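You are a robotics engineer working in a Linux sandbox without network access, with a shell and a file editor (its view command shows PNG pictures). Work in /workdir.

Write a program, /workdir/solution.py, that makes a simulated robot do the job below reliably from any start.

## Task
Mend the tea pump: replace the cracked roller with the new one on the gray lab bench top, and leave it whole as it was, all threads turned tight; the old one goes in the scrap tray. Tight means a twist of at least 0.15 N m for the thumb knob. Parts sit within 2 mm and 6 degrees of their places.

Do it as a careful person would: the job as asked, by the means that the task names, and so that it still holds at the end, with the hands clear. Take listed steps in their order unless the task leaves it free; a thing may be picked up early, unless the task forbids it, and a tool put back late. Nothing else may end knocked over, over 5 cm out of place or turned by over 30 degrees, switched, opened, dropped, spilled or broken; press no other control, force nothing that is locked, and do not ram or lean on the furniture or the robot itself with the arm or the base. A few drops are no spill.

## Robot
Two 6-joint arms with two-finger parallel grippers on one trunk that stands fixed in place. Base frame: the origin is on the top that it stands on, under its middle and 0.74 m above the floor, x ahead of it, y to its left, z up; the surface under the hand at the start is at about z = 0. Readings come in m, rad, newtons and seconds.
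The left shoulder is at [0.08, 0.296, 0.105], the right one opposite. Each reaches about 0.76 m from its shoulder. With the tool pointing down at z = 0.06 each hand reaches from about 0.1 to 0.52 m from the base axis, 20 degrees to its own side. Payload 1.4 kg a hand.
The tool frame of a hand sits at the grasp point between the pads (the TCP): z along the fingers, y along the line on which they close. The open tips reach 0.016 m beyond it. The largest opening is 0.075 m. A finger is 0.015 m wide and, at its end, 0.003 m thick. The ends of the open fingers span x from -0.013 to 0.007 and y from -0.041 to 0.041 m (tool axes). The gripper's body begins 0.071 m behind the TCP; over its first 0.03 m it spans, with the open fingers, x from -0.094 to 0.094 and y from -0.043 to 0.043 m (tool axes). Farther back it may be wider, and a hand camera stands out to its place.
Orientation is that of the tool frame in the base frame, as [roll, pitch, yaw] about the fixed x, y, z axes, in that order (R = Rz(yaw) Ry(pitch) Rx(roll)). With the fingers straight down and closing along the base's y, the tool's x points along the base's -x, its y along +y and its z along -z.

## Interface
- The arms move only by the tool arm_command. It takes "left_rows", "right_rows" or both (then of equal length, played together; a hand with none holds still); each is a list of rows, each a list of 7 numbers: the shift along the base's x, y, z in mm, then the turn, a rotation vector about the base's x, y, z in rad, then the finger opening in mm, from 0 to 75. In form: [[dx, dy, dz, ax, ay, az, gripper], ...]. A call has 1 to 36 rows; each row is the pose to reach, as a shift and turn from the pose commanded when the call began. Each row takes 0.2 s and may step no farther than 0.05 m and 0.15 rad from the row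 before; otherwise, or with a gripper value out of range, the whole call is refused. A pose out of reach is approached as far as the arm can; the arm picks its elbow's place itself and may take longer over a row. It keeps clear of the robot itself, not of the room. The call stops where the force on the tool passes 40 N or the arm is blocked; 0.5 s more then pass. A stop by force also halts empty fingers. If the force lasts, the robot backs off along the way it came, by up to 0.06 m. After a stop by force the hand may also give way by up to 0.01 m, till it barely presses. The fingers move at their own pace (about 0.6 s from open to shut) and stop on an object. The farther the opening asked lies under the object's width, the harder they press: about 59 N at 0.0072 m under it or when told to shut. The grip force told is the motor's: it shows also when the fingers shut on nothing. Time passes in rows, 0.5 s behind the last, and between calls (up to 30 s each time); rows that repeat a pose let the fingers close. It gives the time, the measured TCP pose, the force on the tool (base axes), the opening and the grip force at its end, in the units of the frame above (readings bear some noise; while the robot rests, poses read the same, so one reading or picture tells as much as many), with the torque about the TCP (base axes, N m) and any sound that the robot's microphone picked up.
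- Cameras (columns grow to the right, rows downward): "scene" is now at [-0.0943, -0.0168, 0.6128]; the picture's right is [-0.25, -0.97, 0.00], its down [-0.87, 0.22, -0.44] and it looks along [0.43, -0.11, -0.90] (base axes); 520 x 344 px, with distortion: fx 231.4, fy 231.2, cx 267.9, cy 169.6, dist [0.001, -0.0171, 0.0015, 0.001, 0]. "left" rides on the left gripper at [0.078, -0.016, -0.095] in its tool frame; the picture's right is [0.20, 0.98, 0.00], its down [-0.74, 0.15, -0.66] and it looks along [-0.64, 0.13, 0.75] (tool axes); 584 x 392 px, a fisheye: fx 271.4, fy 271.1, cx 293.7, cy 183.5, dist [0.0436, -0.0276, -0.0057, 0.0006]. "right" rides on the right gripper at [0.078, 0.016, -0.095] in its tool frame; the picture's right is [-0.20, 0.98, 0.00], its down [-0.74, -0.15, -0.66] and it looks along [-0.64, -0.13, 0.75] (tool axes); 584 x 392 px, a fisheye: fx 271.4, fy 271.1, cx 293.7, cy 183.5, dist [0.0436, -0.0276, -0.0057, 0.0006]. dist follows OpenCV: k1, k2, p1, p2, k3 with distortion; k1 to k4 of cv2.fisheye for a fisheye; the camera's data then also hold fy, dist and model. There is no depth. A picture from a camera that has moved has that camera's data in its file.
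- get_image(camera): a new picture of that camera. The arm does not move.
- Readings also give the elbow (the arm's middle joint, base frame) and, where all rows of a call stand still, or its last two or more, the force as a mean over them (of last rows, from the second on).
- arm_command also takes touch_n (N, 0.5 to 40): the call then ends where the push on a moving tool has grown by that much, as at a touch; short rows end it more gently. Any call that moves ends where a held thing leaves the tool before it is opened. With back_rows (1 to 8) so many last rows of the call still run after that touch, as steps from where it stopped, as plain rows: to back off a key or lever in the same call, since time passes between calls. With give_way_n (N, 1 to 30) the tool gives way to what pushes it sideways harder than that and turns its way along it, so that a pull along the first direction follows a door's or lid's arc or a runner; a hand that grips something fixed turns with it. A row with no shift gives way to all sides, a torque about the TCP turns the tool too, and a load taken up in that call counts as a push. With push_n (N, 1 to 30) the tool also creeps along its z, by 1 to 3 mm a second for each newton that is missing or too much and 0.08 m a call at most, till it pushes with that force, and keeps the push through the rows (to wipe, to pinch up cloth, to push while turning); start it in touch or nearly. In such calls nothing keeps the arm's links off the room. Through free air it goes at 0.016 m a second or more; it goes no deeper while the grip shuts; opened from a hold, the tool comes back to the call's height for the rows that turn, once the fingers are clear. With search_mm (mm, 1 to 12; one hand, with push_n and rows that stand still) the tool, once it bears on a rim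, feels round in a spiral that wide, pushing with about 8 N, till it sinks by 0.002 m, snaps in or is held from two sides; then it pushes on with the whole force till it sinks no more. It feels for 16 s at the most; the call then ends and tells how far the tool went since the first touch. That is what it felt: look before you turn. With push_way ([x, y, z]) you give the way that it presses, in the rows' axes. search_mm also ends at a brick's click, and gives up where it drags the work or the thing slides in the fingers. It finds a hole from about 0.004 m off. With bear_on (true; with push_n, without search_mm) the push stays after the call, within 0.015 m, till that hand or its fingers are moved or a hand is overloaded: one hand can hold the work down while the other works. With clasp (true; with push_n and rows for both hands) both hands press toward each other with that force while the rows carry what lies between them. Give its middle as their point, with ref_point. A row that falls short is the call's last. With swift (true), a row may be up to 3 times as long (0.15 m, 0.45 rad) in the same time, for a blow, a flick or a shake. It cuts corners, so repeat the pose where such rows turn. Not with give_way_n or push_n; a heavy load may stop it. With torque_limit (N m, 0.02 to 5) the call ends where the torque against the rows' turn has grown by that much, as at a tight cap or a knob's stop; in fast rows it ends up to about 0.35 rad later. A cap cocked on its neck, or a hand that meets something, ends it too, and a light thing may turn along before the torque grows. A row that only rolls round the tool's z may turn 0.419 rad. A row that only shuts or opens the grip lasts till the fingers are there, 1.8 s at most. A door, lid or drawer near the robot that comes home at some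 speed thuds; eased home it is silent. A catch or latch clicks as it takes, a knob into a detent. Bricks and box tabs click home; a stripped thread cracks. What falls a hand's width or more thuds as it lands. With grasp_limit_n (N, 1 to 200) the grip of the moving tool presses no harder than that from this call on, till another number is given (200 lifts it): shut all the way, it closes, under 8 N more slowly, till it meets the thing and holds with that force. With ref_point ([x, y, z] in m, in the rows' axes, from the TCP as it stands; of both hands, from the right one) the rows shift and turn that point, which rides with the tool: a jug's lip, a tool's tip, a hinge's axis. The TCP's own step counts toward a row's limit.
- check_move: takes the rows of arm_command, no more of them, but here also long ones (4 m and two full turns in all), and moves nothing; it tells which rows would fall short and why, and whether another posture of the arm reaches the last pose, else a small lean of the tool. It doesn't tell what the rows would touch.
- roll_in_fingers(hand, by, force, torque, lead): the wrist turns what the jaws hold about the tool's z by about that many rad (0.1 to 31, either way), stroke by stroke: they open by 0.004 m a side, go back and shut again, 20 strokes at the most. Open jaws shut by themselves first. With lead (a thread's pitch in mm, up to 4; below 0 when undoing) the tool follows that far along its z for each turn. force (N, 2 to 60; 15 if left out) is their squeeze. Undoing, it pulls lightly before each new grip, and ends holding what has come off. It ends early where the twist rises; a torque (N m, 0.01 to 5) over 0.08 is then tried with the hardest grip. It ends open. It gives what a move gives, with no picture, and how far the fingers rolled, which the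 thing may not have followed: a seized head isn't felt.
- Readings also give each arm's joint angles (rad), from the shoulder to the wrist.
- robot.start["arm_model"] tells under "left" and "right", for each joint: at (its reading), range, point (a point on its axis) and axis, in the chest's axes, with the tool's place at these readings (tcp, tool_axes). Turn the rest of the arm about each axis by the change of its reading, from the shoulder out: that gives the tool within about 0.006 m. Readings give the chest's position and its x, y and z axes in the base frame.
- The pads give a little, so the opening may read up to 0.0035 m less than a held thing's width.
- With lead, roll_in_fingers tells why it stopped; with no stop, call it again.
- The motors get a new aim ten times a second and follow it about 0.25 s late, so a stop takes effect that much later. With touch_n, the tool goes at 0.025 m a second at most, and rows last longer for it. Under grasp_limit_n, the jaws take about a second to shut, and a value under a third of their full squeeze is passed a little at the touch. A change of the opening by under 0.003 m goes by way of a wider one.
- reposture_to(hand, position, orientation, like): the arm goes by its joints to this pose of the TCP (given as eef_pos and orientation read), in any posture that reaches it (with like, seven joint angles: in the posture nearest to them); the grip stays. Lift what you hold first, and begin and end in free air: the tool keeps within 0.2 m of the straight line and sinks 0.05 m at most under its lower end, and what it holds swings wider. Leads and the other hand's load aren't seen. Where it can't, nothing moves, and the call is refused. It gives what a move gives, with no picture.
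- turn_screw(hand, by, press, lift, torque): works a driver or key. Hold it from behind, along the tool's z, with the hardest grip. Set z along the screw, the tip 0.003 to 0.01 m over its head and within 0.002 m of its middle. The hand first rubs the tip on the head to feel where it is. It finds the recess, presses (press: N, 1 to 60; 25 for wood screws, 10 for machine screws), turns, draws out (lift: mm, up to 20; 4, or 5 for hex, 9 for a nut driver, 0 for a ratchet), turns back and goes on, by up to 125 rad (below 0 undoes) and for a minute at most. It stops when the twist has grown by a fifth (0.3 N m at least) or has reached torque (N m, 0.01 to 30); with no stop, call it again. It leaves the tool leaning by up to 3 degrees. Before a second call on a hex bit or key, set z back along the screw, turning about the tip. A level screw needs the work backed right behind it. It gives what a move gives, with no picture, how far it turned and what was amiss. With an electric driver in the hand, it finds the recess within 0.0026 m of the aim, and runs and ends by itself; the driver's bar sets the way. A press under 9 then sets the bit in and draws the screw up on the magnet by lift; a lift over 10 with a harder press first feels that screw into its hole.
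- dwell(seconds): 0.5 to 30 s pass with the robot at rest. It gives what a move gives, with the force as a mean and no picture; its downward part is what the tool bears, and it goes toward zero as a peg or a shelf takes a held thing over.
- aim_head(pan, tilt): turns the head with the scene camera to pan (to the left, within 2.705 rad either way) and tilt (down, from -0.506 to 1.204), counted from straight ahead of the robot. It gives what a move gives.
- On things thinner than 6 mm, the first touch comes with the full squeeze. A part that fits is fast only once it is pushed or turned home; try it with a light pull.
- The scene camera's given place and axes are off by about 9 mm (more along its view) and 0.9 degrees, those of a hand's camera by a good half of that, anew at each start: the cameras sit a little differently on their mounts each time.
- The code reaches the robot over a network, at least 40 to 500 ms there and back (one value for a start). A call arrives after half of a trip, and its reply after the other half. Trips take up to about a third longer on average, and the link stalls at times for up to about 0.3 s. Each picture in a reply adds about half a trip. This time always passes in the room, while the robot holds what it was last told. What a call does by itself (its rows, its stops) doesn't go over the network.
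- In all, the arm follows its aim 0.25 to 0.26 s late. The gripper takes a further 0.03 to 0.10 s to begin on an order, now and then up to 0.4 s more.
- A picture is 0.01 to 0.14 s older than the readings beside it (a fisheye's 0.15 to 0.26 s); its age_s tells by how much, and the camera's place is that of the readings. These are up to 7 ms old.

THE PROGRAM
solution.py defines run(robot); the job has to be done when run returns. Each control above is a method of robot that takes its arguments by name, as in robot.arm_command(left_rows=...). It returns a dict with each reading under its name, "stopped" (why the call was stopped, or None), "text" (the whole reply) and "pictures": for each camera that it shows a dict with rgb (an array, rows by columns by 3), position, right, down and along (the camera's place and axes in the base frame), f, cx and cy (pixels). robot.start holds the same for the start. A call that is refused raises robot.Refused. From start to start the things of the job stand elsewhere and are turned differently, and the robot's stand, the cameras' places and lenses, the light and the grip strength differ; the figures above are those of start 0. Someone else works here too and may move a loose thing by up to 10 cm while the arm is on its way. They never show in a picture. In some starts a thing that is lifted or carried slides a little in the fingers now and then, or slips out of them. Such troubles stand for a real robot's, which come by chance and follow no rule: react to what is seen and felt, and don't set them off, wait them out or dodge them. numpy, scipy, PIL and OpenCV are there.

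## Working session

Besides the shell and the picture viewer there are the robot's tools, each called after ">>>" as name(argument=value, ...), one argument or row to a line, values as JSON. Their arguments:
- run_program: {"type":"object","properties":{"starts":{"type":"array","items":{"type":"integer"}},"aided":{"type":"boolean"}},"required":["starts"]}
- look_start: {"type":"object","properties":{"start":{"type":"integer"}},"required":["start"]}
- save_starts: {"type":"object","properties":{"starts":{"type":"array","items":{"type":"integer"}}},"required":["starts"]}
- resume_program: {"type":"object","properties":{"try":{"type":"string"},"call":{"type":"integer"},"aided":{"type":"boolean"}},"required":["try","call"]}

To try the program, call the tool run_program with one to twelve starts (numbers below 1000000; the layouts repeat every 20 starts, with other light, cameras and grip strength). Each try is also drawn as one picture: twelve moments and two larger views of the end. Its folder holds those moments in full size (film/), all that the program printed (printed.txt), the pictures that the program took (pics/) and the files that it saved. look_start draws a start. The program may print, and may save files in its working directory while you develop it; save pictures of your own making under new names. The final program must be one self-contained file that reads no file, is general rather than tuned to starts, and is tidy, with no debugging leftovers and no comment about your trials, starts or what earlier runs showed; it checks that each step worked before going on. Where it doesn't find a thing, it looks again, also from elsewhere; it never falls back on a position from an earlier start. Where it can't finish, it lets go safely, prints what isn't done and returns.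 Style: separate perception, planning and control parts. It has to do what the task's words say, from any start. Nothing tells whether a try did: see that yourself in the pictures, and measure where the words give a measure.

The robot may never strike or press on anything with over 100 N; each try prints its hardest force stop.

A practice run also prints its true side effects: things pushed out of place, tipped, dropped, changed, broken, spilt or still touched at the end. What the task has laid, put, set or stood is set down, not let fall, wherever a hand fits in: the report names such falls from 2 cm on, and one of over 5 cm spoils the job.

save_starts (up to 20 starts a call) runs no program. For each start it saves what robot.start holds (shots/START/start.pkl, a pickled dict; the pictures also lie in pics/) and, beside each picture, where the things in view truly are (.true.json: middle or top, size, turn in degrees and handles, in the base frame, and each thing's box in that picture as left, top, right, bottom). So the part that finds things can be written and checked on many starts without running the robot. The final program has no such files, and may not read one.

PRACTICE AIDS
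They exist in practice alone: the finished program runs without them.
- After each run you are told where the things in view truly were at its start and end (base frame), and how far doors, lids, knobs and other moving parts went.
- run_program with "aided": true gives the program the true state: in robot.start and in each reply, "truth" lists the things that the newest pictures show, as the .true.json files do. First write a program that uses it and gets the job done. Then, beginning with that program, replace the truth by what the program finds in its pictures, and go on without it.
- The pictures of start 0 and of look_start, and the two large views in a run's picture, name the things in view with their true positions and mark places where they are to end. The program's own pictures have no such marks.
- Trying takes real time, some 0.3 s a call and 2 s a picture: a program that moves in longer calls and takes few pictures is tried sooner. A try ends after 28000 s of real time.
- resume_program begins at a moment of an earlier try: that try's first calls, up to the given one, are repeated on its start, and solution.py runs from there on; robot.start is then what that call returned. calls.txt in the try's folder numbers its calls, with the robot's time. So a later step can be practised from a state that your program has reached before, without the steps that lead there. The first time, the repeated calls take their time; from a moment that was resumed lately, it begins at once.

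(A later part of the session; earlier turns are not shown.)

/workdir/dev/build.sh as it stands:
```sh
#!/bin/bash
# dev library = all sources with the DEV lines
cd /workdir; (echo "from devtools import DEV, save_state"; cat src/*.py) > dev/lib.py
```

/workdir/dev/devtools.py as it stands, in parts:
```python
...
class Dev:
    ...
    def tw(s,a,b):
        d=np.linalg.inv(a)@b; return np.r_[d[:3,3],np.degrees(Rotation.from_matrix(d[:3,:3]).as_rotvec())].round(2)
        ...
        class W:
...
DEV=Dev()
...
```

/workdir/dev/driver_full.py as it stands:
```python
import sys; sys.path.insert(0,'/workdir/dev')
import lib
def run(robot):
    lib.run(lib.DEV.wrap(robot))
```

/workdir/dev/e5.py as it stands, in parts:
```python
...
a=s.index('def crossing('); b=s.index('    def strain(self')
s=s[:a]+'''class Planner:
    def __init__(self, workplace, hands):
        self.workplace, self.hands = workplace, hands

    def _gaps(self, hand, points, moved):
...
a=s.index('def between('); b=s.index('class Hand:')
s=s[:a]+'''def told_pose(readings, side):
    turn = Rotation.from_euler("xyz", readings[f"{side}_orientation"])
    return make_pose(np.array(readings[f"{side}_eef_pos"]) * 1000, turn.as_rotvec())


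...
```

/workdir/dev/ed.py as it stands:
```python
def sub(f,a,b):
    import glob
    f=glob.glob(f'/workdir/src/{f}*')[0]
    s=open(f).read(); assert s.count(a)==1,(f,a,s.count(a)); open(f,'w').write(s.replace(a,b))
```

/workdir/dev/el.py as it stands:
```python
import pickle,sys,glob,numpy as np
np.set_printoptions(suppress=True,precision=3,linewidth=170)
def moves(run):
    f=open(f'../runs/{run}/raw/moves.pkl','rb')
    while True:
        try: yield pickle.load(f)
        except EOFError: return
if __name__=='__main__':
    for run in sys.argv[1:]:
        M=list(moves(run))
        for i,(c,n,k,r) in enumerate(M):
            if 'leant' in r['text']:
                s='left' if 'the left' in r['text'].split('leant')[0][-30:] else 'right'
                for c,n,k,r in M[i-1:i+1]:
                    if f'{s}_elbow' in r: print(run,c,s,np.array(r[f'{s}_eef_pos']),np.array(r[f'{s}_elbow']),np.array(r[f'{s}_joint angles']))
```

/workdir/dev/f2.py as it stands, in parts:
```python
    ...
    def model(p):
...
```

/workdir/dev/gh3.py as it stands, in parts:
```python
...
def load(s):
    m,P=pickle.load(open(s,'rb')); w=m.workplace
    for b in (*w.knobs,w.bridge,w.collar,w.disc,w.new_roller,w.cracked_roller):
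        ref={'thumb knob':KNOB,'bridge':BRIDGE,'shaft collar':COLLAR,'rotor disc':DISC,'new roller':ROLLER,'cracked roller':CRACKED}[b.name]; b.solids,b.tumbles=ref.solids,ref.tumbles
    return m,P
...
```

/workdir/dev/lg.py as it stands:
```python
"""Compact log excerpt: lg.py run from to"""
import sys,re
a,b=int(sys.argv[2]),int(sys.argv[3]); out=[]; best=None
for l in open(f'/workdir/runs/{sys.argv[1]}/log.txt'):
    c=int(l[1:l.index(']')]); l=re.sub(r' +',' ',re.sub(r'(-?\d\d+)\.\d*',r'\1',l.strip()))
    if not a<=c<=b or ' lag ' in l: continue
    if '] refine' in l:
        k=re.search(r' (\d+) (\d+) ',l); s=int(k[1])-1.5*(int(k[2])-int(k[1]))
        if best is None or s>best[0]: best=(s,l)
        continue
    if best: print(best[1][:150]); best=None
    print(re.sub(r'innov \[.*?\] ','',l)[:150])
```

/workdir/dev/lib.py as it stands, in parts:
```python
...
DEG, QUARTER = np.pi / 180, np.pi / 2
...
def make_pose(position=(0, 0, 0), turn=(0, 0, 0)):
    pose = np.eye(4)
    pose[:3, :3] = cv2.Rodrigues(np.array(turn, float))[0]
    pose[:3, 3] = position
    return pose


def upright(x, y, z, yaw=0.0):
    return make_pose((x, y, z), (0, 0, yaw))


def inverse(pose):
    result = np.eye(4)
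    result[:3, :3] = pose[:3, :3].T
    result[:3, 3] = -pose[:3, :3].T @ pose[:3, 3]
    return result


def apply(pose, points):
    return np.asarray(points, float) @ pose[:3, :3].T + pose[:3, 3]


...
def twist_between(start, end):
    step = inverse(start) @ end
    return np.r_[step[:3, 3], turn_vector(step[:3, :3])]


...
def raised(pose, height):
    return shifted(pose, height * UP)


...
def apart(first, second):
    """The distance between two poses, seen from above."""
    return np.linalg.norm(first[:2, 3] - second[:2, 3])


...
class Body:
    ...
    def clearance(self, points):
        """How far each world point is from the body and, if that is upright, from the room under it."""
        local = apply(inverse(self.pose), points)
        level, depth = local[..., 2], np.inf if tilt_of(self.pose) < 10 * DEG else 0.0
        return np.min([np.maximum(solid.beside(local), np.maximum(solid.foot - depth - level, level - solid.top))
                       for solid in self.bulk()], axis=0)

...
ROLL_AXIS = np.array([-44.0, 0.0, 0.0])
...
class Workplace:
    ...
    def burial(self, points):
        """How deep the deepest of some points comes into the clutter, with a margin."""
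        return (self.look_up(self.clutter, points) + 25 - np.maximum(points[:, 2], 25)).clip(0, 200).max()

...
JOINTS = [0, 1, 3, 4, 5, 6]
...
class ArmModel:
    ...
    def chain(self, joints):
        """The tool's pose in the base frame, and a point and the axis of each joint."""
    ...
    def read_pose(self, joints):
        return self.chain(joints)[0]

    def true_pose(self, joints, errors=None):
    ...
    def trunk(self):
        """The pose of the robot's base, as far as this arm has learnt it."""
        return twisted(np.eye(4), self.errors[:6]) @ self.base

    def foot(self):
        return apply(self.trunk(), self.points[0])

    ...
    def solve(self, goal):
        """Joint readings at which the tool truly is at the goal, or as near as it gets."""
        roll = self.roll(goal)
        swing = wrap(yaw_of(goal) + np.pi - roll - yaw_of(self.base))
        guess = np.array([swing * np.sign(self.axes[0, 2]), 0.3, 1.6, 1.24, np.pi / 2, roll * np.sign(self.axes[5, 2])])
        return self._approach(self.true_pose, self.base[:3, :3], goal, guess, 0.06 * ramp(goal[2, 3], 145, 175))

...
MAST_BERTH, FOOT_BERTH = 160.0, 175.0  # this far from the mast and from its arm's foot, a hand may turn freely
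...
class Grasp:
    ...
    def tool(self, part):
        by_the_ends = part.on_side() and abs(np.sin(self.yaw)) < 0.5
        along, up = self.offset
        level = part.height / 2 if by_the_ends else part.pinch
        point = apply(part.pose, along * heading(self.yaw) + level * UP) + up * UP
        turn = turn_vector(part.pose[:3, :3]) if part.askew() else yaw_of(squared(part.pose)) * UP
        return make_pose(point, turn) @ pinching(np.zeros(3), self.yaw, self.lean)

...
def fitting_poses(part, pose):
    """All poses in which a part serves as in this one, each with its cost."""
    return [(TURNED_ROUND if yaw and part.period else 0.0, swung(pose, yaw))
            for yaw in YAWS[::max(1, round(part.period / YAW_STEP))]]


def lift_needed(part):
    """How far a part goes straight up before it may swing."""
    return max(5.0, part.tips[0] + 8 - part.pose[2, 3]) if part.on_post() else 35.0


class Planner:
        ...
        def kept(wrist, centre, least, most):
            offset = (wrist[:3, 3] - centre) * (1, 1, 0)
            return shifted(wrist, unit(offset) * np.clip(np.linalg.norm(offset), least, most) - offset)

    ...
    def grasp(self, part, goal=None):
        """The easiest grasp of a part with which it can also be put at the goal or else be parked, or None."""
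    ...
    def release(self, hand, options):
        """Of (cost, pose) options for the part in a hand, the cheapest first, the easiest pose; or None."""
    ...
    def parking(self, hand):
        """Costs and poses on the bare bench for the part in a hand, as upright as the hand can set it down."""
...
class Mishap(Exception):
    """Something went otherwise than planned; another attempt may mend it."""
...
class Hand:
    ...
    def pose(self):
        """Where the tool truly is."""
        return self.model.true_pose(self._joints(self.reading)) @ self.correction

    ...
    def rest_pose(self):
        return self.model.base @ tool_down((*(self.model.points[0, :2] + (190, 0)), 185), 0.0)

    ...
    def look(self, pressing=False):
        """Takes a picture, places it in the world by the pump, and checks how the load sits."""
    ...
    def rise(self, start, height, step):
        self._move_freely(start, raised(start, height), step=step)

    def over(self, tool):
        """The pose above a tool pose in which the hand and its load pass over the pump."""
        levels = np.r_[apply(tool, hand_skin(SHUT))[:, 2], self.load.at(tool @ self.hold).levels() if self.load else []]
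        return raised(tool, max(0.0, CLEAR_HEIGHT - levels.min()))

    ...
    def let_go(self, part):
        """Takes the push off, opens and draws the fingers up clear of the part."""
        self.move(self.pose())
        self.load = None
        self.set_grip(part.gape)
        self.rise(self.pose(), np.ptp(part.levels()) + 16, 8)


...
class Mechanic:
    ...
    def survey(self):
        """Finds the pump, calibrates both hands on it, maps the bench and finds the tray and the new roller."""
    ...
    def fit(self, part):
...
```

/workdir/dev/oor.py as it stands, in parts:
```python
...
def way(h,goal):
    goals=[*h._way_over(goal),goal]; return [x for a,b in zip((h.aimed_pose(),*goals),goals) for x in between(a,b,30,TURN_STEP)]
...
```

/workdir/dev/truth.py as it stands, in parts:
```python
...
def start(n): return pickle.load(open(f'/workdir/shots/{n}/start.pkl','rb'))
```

```bash
cd /workdir/dev && python - <<'E'
from ed import sub
sub('70','''        hand.rise(part.pose @ inverse(hand.hold), lift_needed(part), 5)
        hand.look()
''','''        start, lift = part.pose, lift_needed(part)
        hand.rise(start @ inverse(hand.hold), lift, 5)
        if part.pose[2, 3] < start[2, 3] + lift - 15:
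            hand.let_go(part)
            raise Mishap(f"the {part.name} does not come up")
        hand.look()
''')
sub('50','MAST_BERTH, FOOT_BERTH = 160.0, 175.0','MAST_BERTH, FOOT_BERTH = 160.0, 215.0')
sub('50','''TRAVEL_STEP, TURN_STEP''' + ''' = 30.0''','''ELBOW_BERTH = 55.0
TRAVEL_STEP, TURN_STEP = 30.0''')
sub('50','''        """How far each point of a hand is from some bodies and from the rest of the robot."""''',
 '''        """How far each point of a hand is from some bodies, from the rest of the robot and from the unknown."""''')
sub('50','''        return np.min([body.clearance(points) for body in obstacles], axis=0)''',
 '''        return np.min([self.workplace.margin(points), *[body.clearance(points) for body in obstacles]], axis=0)''')
sub('50','''        def route(reach):''','''        def clear_of_robot(wrist):
            """Keeps a wrist from the arm's foot and the mast, and past the mast so far ahead that the arm clears it."""
            for _ in range(3):
                wrist = kept(wrist, model.foot(), FOOT_BERTH, np.inf)
                aside = (inverse(model.trunk()) @ wrist)[1, 3]
                past = aside if aside * model.points[0, 1] < 0 else 0.0
                wrist = kept(wrist, apply(model.trunk(), (0, past, 0)), MAST_BERTH, np.inf)
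            return wrist

        def route(reach):''')
sub('50','''            for centre, berth in ((model.foot(), FOOT_BERTH), (model.trunk()[:3, 3], MAST_BERTH)):
                wrists = [kept(wrist, centre, berth, np.inf) for wrist in wrists]
            return [wrist @ make_pose(-ROLL_AXIS) for wrist in wrists]''','''            return [clear_of_robot(wrist) @ make_pose(-ROLL_AXIS) for wrist in wrists]''')
sub('50','''        reach = apart(tool @ make_pose(ROLL_AXIS), make_pose(model.foot()))
''','''        reach = apart(tool @ make_pose(ROLL_AXIS), make_pose(model.foot()))
        if reach < 300 and self.workplace.margin(model.elbow(hand.over(tool))) < ELBOW_BERTH:
            return np.inf
''')
sub('40','''    def skin(self, tool, opening):''','''    def elbow(self, tool):
        """Where the elbow is at a tool pose. It swings out behind the arm's foot as the hand is drawn in."""
        return apply(self.trunk(), self.chain(self.solve(tool))[1][2])

    def skin(self, tool, opening):''')
sub('35','''    def distance_to(self, cells):''','''    def margin(self, points):
        """How far points are from the rim of the map. What is beyond it is not known, and may be a wall."""
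        return self.RADIUS - np.abs(points[..., :2]).max(-1)

    def distance_to(self, cells):''')
E
bash build.sh; cat > dry.py <<'E'
"""Offline dry run of plans and routes on saved survey states: elbow margin, reach failures."""
from lib import *
from oor import way
import time,sys,glob,pickle
runs={}
for d in sorted(glob.glob('../runs/0[23]*')):
    if glob.glob(d+'/st/*survey.pkl'): runs[int(d.split('start')[1])%20]=d
for n in map(int,sys.argv[1:]):
    m,P=pickle.load(open(glob.glob(runs[n]+'/st/*survey.pkl')[0],'rb')); w=m.workplace; DEV.quiet=True; m.planner.failures=[]
    t=time.time(); out=[]; worst=[999,0,0,0]
    def travel(h,goal):
        for o in m.hands:
            if o is not h and not o.resting: o.resting=True; jump(o,o.rest_pose())
        h.resting=False; jump(h,goal)
    def jump(h,goal):
        h.correction=np.eye(4); W=way(h,goal); worst[3]+=len(W)
        for p in W[::2]:
            j=h.model.solve(p); tw=twist_between(p,h.model.true_pose(j))
            worst[0]=min(worst[0],w.margin(apply(h.model.trunk(),h.model.chain(j)[1][2]))); worst[1]=max(worst[1],np.linalg.norm(tw[:3]))
            worst[2]=max(worst[2],w.burial(apply(p,h.model.skin(p,30.))) if p[2,3]>150 else 0)
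        j=h.model.solve(goal); h.aim=h.reading=h.model.read_pose(j); a=np.zeros(7); a[JOINTS]=j; m.link.readings[h.side+'_joint angles']=a
    def go(p,goal):
        g=m.planner.grasp(p,goal)
        if g is None:
            out.append(p.name+' NONE')
            if goal is not None and out.count(out[-1])<3: go(p,None); go(p,goal)
            return
        h=g.hand; travel(h,raised(g.tool(p),30)); h.load=p; h.hold=inverse(g.tool(p))@p.pose
        q=m.planner.release(h,m.planner.parking(h) if goal is None else fitting_poses(p,goal))
        out.append(f"{p.name.split()[-1][:3]}:{h.side[0]}"+(f"/{round(g.lean/DEG)}" if g.lean else '')+(' NOREL' if q is None else ''))
        if q is not None: travel(h,raised(q,30)@inverse(h.hold)); p.pose=q
        h.load=None
    for p in [*w.knobs,w.bridge,w.collar,w.disc]: go(p,None)
    go(w.rollers[0],upright(*w.tray.pose[:2,3],4)); w.new_roller.seat=w.rollers[0].seat
    for p in [w.new_roller,w.disc,w.collar,w.bridge,*w.knobs[::-1]]: go(p,p.seat)
    print(n,round(time.time()-t),'s elbow/miss/burial/rows',np.round(worst),' '.join(out),flush=True)
E
(python dry.py 0 1 2 3 4 5 6 7 8 9 > /tmp/a.txt 2>&1 &) ; python dry.py 10 11 12 13 14 15 16 17 18 19 > /tmp/b.txt 2>&1; sleep 30; cat /tmp/a.txt /tmp/b.txt
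```

```text
0 18 s elbow/miss/burial/rows [181.   0.   0. 537.] kno:r/16 kno:r bri:r/8 col:r dis:r rol:r rol:r dis:r col:r bri:r/8 kno:r kno:r/16
1 12 s elbow/miss/burial/rows [ 76.   0.   0. 541.] kno:r/8 kno:r bri:r col:r dis:r rol:r rol:r dis:r col:r bri:r kno:r kno:r/8
2 18 s elbow/miss/burial/rows [343.   0.  75. 636.] kno:r kno:r bri:r col:r dis:r rol:r rol:r dis:r col:r bri:r kno:r kno:r
3 15 s elbow/miss/burial/rows [226.   0.  45. 599.] kno:l/8 kno:r/8 bri:r/8 col:l dis:l rol:r/16 rol:r dis:l col:l bri:r/8 kno:r/8 kno:l/8
4 14 s elbow/miss/burial/rows [315.   0.   0. 604.] kno:l kno:l/8 bri:l/8 col:l dis:l rol:l rol:l dis:l col:l bri:l/8 kno:l/8 kno:l
5 13 s elbow/miss/burial/rows [195.   0.  80. 658.] kno:l kno:r/8 bri:l/8 col:l dis:l rol:r rol:l dis:l col:l bri:l/8 kno:r/8 kno:l
6 39 s elbow/miss/burial/rows [171.   0.  75. 716.] kno:l/8 kno:r/16 bri:l/8 col:l dis:l rol:r/8 rol:l dis:l col:l bri:l/8 kno:r/16 kno:l/8
7 22 s elbow/miss/burial/rows [106.   0.   0. 533.] kno:r/8 kno:r/8 bri:r col:r dis:r rol:r/16 rol:r dis:r col:r bri:r kno:r/8 kno:r/8
8 26 s elbow/miss/burial/rows [218.   0.  57. 596.] kno:l/16 kno:r/8 bri:r/8 col:r dis:l/16 rol:r rol:l/32 dis:l/8 col:r bri:r/8 kno:r/8 kno:l/16
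9 24 s elbow/miss/burial/rows [195.   0.  48. 692.] kno:l/8 kno:r/8 bri:r/8 col:r dis:l/8 rol:r rol:r dis:l col:r bri:r/8 kno:r/8 kno:l/8
10 20 s elbow/miss/burial/rows [158.   0.  98. 551.] kno:l/16 kno:l/24 bri:l/16 col:l/8 dis:l/8 rol:l/8 rol:l/8 dis:l/8 col:l/8 bri:l/16 kno:l/24 kno:l/16
11 21 s elbow/miss/burial/rows [158.   0.  40. 599.] kno:l/8 kno:r bri:r col:r dis:l/16 rol:r/16 rol:r dis:l/16 col:r bri:r kno:r kno:r/8
12 14 s elbow/miss/burial/rows [143.   0.  37. 660.] kno:l/8 kno:r bri:r col:r dis:r rol:r rol:l dis:r col:r bri:r kno:r kno:r
13 12 s elbow/miss/burial/rows [324.   0.   0. 500.] kno:l kno:l/8 bri:l col:l dis:l rol:l rol:l dis:l col:l bri:l kno:l/8 kno:l
14 17 s elbow/miss/burial/rows [197.   0.  58. 620.] kno:l/16 kno:r bri:r/8 col:r dis:l/16 rol:r rol:r dis:r col:r bri:r/8 kno:r kno:l/16
15 12 s elbow/miss/burial/rows [160.   0.  95. 511.] kno:l kno:l/8 bri:l col:l dis:l rol:l rol:l dis:l col:l bri:l kno:l/8 kno:l
16 47 s elbow/miss/burial/rows [278.   0.   0. 463.] kno:l/8 kno:l/16 bri:l/8 col:l/8 dis:l/8 rol:l rol:l/32 dis:l/8 col:l/8 bri:l/8 kno:l/16 kno:l/8
17 16 s elbow/miss/burial/rows [225.   0.   0. 456.] kno:l kno:l/8 bri:l col:l dis:l rol:l rol:l dis:l col:l bri:l kno:l/8 kno:l
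18 29 s elbow/miss/burial/rows [187.   0.  49. 672.] kno:l/16 kno:r/8 bri:r/8 col:r/8 dis:l/16 rol:r rol:r dis:l/16 col:r/8 bri:r/8 kno:r/8 kno:l/16
19 16 s elbow/miss/burial/rows [291.   0.   0. 593.] kno:l/8 kno:l/16 bri:l/8 col:l dis:l rol:l rol:l dis:l col:l bri:l/8 kno:l/16 kno:l/8
```

```bash
cd /workdir/dev && python lg.py 035_start172 480 515 | grep -v "\] hold\|settled\|TEXT arm_command stops" | cut -c1-150 | head -40; python - <<'E'
import cv2,numpy as np,pickle,glob
d='../runs/035_start172/raw/'
F=[f for f in sorted(glob.glob(d+'0*.pkl')) if 480<int(f[-8:-4])<500]; print([f[-8:-4] for f in F])
ims=[]
for f in F[:8]:
    r=pickle.load(open(f,'rb')); im=list(r['pictures'].values())[0]['rgb'][...,::-1]; im=np.ascontiguousarray(im[:260,90:490]); cv2.putText(im,f[-8:-4],(3,14),0,0.5,(0,255,255),1); ims.append(im)
while len(ims)%4: ims.append(ims[0]*0)
cv2.imwrite('/tmp/m.png',np.vstack([np.hstack(ims[i:i+4]) for i in range(0,len(ims),4)]))
E
```

```text
[480] TEXT check_move every row is in reach
[480] plan thumb knob ('right', 90, 32, (0, 3)) 60
[482] look right 174 205 at [ 32 -106 84]
[482] refine thumb knob 24 35 0.0 [ 31 -105 6.46] 0.02 0.01 TRUE [ 32 -101 7.] 165 180
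[484] look right 77 118 at [ 32 -111 41]
[484] MISHAP the thumb knob is not where it was
[488] look right 231 253 at [ 33 -102 170]
[488] refine thumb knob 57 68 0.0 [ 31 -101 6.53] -0.01 0.0 TRUE [ 32 -101 7.] 165 180
[488] plan thumb knob None 30
[488] plan thumb knob None inf
[488] MISHAP no hand gets at the thumb knob
[492] look right 229 253 at [ 32 -101 170]
[492] refine thumb knob 64 68 0.0 [ 32 -101 6.71] -0.04 179 TRUE [ 32 -101 7.] 165 180
[493] TEXT check_move every row is in reach
[493] plan thumb knob ('right', 90, 32, (0, 3)) 65
[495] look right 172 210 at [ 32 -106 83]
[495] refine thumb knob 24 28 0.0 [ 32 -101 7.01] -0.01 179 TRUE [ 32 -101 7.] 165 180
[497] look right 65 121 at [ 32 -107 41 ]
[497] MISHAP the thumb knob is not where it was
[501] look right 238 256 at [ 32 -100 170]
[501] refine thumb knob 60 68 0.0 [ 32 -101 6.71] -0.0 179 TRUE [ 32 -101 7.] 165 180
[502] TEXT check_move every row is in reach
[502] plan thumb knob ('right', 90, 32, (0, 3)) 70
[504] look right 184 209 at [ 32 -106 85 ]
[504] refine thumb knob 25 28 0.0 [ 32 -101 7.04] -0.01 179 TRUE [ 32 -101 7.] 165 180
[506] look right 71 121 at [ 32 -106 41]
[506] MISHAP the thumb knob is not where it was
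[510] look right 236 255 at [ 32 -100 169]
[510] refine thumb knob 62 68 0.0 [ 32 -101 1.61] -0.11 4.46 TRUE [ 32 -101 7.] 165 180
[511] TEXT check_move every row is in reach
[511] plan thumb knob ('right', 90, 32, (0, 3)) 75
[513] look right 176 210 at [ 33 -106 84]
[513] refine thumb knob 23 27 0.0 [ 32 -101 6.58] 0.0 176 TRUE [ 32 -101 7.] 165 180
[515] look right 70 120 at [ 32 -107 41]
[515] MISHAP the thumb knob is not where it was
['0482', '0484', '0488', '0492', '0495', '0497']
```

View /tmp/m.png

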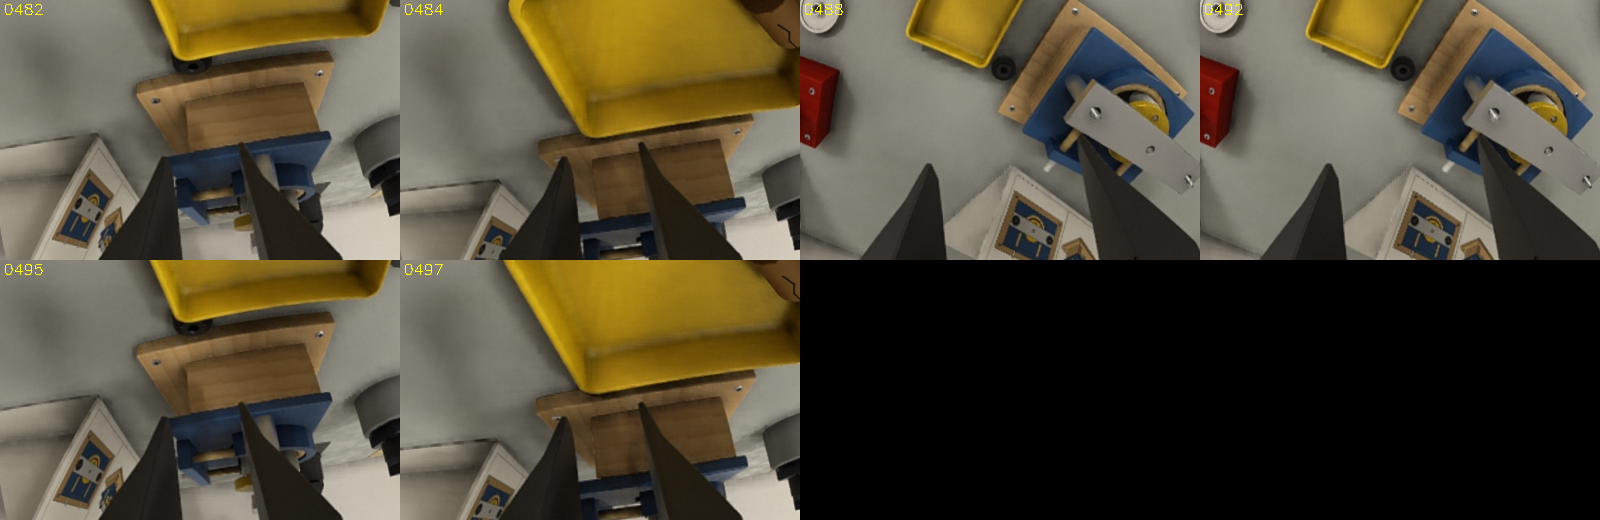

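```bash
cd /workdir/dev && python - <<'E'
from ed import sub
sub('35','''        """The pose of a part that should be where it was last seen but may have been moved, or None."""''',
'''        """The pose of a part that may have been moved since it was last seen; None if it is seen to be gone."""''')
sub('35','return fit.pose if fit.support > 0.45 else None','return fit.pose if fit.support > 0.45 or not fit.traced else None')
E
bash build.sh; cat > p8.py <<'E'
from oor import *
for f,side in (('035_start161/st/0027_survey',0),('035_start177/st/0298_mishap',1)):
    m,P=pickle.load(open(f'../runs/{f}.pkl','rb')); h=m.hands[side]; W=way(h,h.rest_pose()); print(f,len(W))
    for p in W[::3]:
        j=h.model.solve(p); t,pts,_=h.model.chain(j); print('  tool',t[:3,3].round(),'wrist',pts[4].round(),'elbow',pts[2].round())
E
python p8.py
```

```text
035_start161/st/0027_survey 20
  tool [ 96. 131. 172.] wrist [108.  66. 346.] elbow [ 49. 353. 358.]
  tool [118. 138. 173.] wrist [138.  78. 348.] elbow [ 41. 354. 358.]
  tool [157. 157. 176.] wrist [190. 108. 352.] elbow [ 25. 351. 356.]
  tool [196. 194. 178.] wrist [239. 157. 356.] elbow [ 10. 340. 355.]
  tool [221. 239. 181.] wrist [271. 216. 359.] elbow [ -2. 325. 354.]
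  tool [232. 281. 184.] wrist [282. 271. 362.] elbow [ -9. 309. 354.]
  tool [236. 302. 185.] wrist [288. 301. 364.] elbow [ -6. 300. 355.]
035_start177/st/0298_mishap 45
  tool [ 63. 156. 112.] wrist [-67. 183. 231.] elbow [  6. -92. 283.]
  tool [ 90. 157. 158.] wrist [-38. 171. 281.] elbow [  21. -113.  306.]
  tool [170. 157. 158.] wrist [ 48. 185. 282.] elbow [  55. -105.  303.]
  tool [197. 125. 159.] wrist [ 81. 169. 286.] elbow [  68. -120.  315.]
  tool [195.  76. 161.] wrist [ 91. 138. 293.] elbow [  71. -150.  335.]
  tool [191.  28. 163.] wrist [104. 103. 303.] elbow [  73. -183.  351.]
  tool [183. -19. 165.] wrist [120.  66. 315.] elbow [  73. -219.  362.]
  tool [170. -67. 167.] wrist [133.  19. 326.] elbow [  69. -263.  369.]
  tool [ 161. -104.  169.] wrist [150. -22. 336.] elbow [  60. -299.  368.]
  tool [ 174. -142.  172.] wrist [185. -70. 343.] elbow [  45. -328.  364.]
  tool [ 190. -174.  174.] wrist [ 219. -115.  348.] elbow [  28. -338.  360.]
  tool [ 212. -203.  176.] wrist [ 254. -158.  352.] elbow [  18. -331.  359.]
  tool [ 229. -237.  179.] wrist [ 280. -207.  355.] elbow [   9. -322.  358.]
  tool [ 237. -270.  181.] wrist [ 292. -257.  358.] elbow [   3. -310.  357.]
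  tool [ 258. -298.  183.] wrist [ 317. -301.  360.] elbow [  23. -300.  363.]
```

```bash
cd /workdir/dev && cmp ../solution.py ../banked_034.py; grep -c "not fit.traced\|does not come up\|ELBOW_BERTH" lib.py; python - <<'E'
from el import *
for c,n,k,r in moves('035_start177'):
    if c in (228,261,297,298,301,304) and 'right_elbow' in r: print(c,np.array(r['right_eef_pos']),np.array(r['right_elbow']),np.array(r['right_joint angles']))
E
python lg.py 035_start177 228 298 | grep -v "\] hold\|\] look\|settled\|check_move" | cut -c1-190 | head -30
```

```text
4
228 [0.071 0.148 0.163] [ 0.065 -0.121  0.316] [ 1.543  0.644  0.     0.806  1.372  1.545 -0.052]
261 [0.068 0.149 0.162] [ 0.064 -0.122  0.316] [ 1.546  0.642  0.     0.812  1.363  1.538 -0.051]
297 [0.077 0.157 0.158] [ 0.017 -0.111  0.304] [ 1.796  0.717  0.     0.887  1.485  2.086 -1.36 ]
298 [0.063 0.156 0.089] [ 0.004 -0.09   0.28 ] [ 1.829  0.846  0.     0.946  1.443  2.086 -1.326]
301 [0.078 0.083 0.154] [ 0.028 -0.188  0.351] [ 1.848  0.372  0.     1.445  1.307  2.105 -1.381]
304 [0.077 0.081 0.159] [ 0.028 -0.19   0.352] [ 1.852  0.365  0.     1.438  1.319  2.105 -1.379]
[228] TEXT arm_command right hand out of reach, approached as far as the arm can: row 24 (row 24: the arm would meet the other arm; short by 0.006 m a
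[228] MISHAP the right hand was stopped: out of reach
[233] refine new roller 56 59 0.0 [-211 72 8.98] 92 90 TRUE [-211 72 9.] -87 90
[259] plan new roller ('right', 0, 16, (0, 0)) 19
[261] TEXT arm_command right hand out of reach, approached as far as the arm can: row 24 (row 24: the arm would meet the other arm; short by 0.005 m a
[261] MISHAP the right hand was stopped: out of reach
[266] refine new roller 57 59 0.0 [-211 72 9.08] 92 90 TRUE [-211 72 9.] -87 90
[295] plan new roller ('right', 90, -31, (0, 0)) 24
[298] TEXT arm_command right hand out of reach, approached as far as the arm can: row 5 (row 5: the arm would meet the robot's body; short by 0.005 m 
[298] MISHAP the right hand was stopped: out of reach
```

```bash
cd /workdir && cp dev/driver_full.py solution.py
```

```text
(no output)
```

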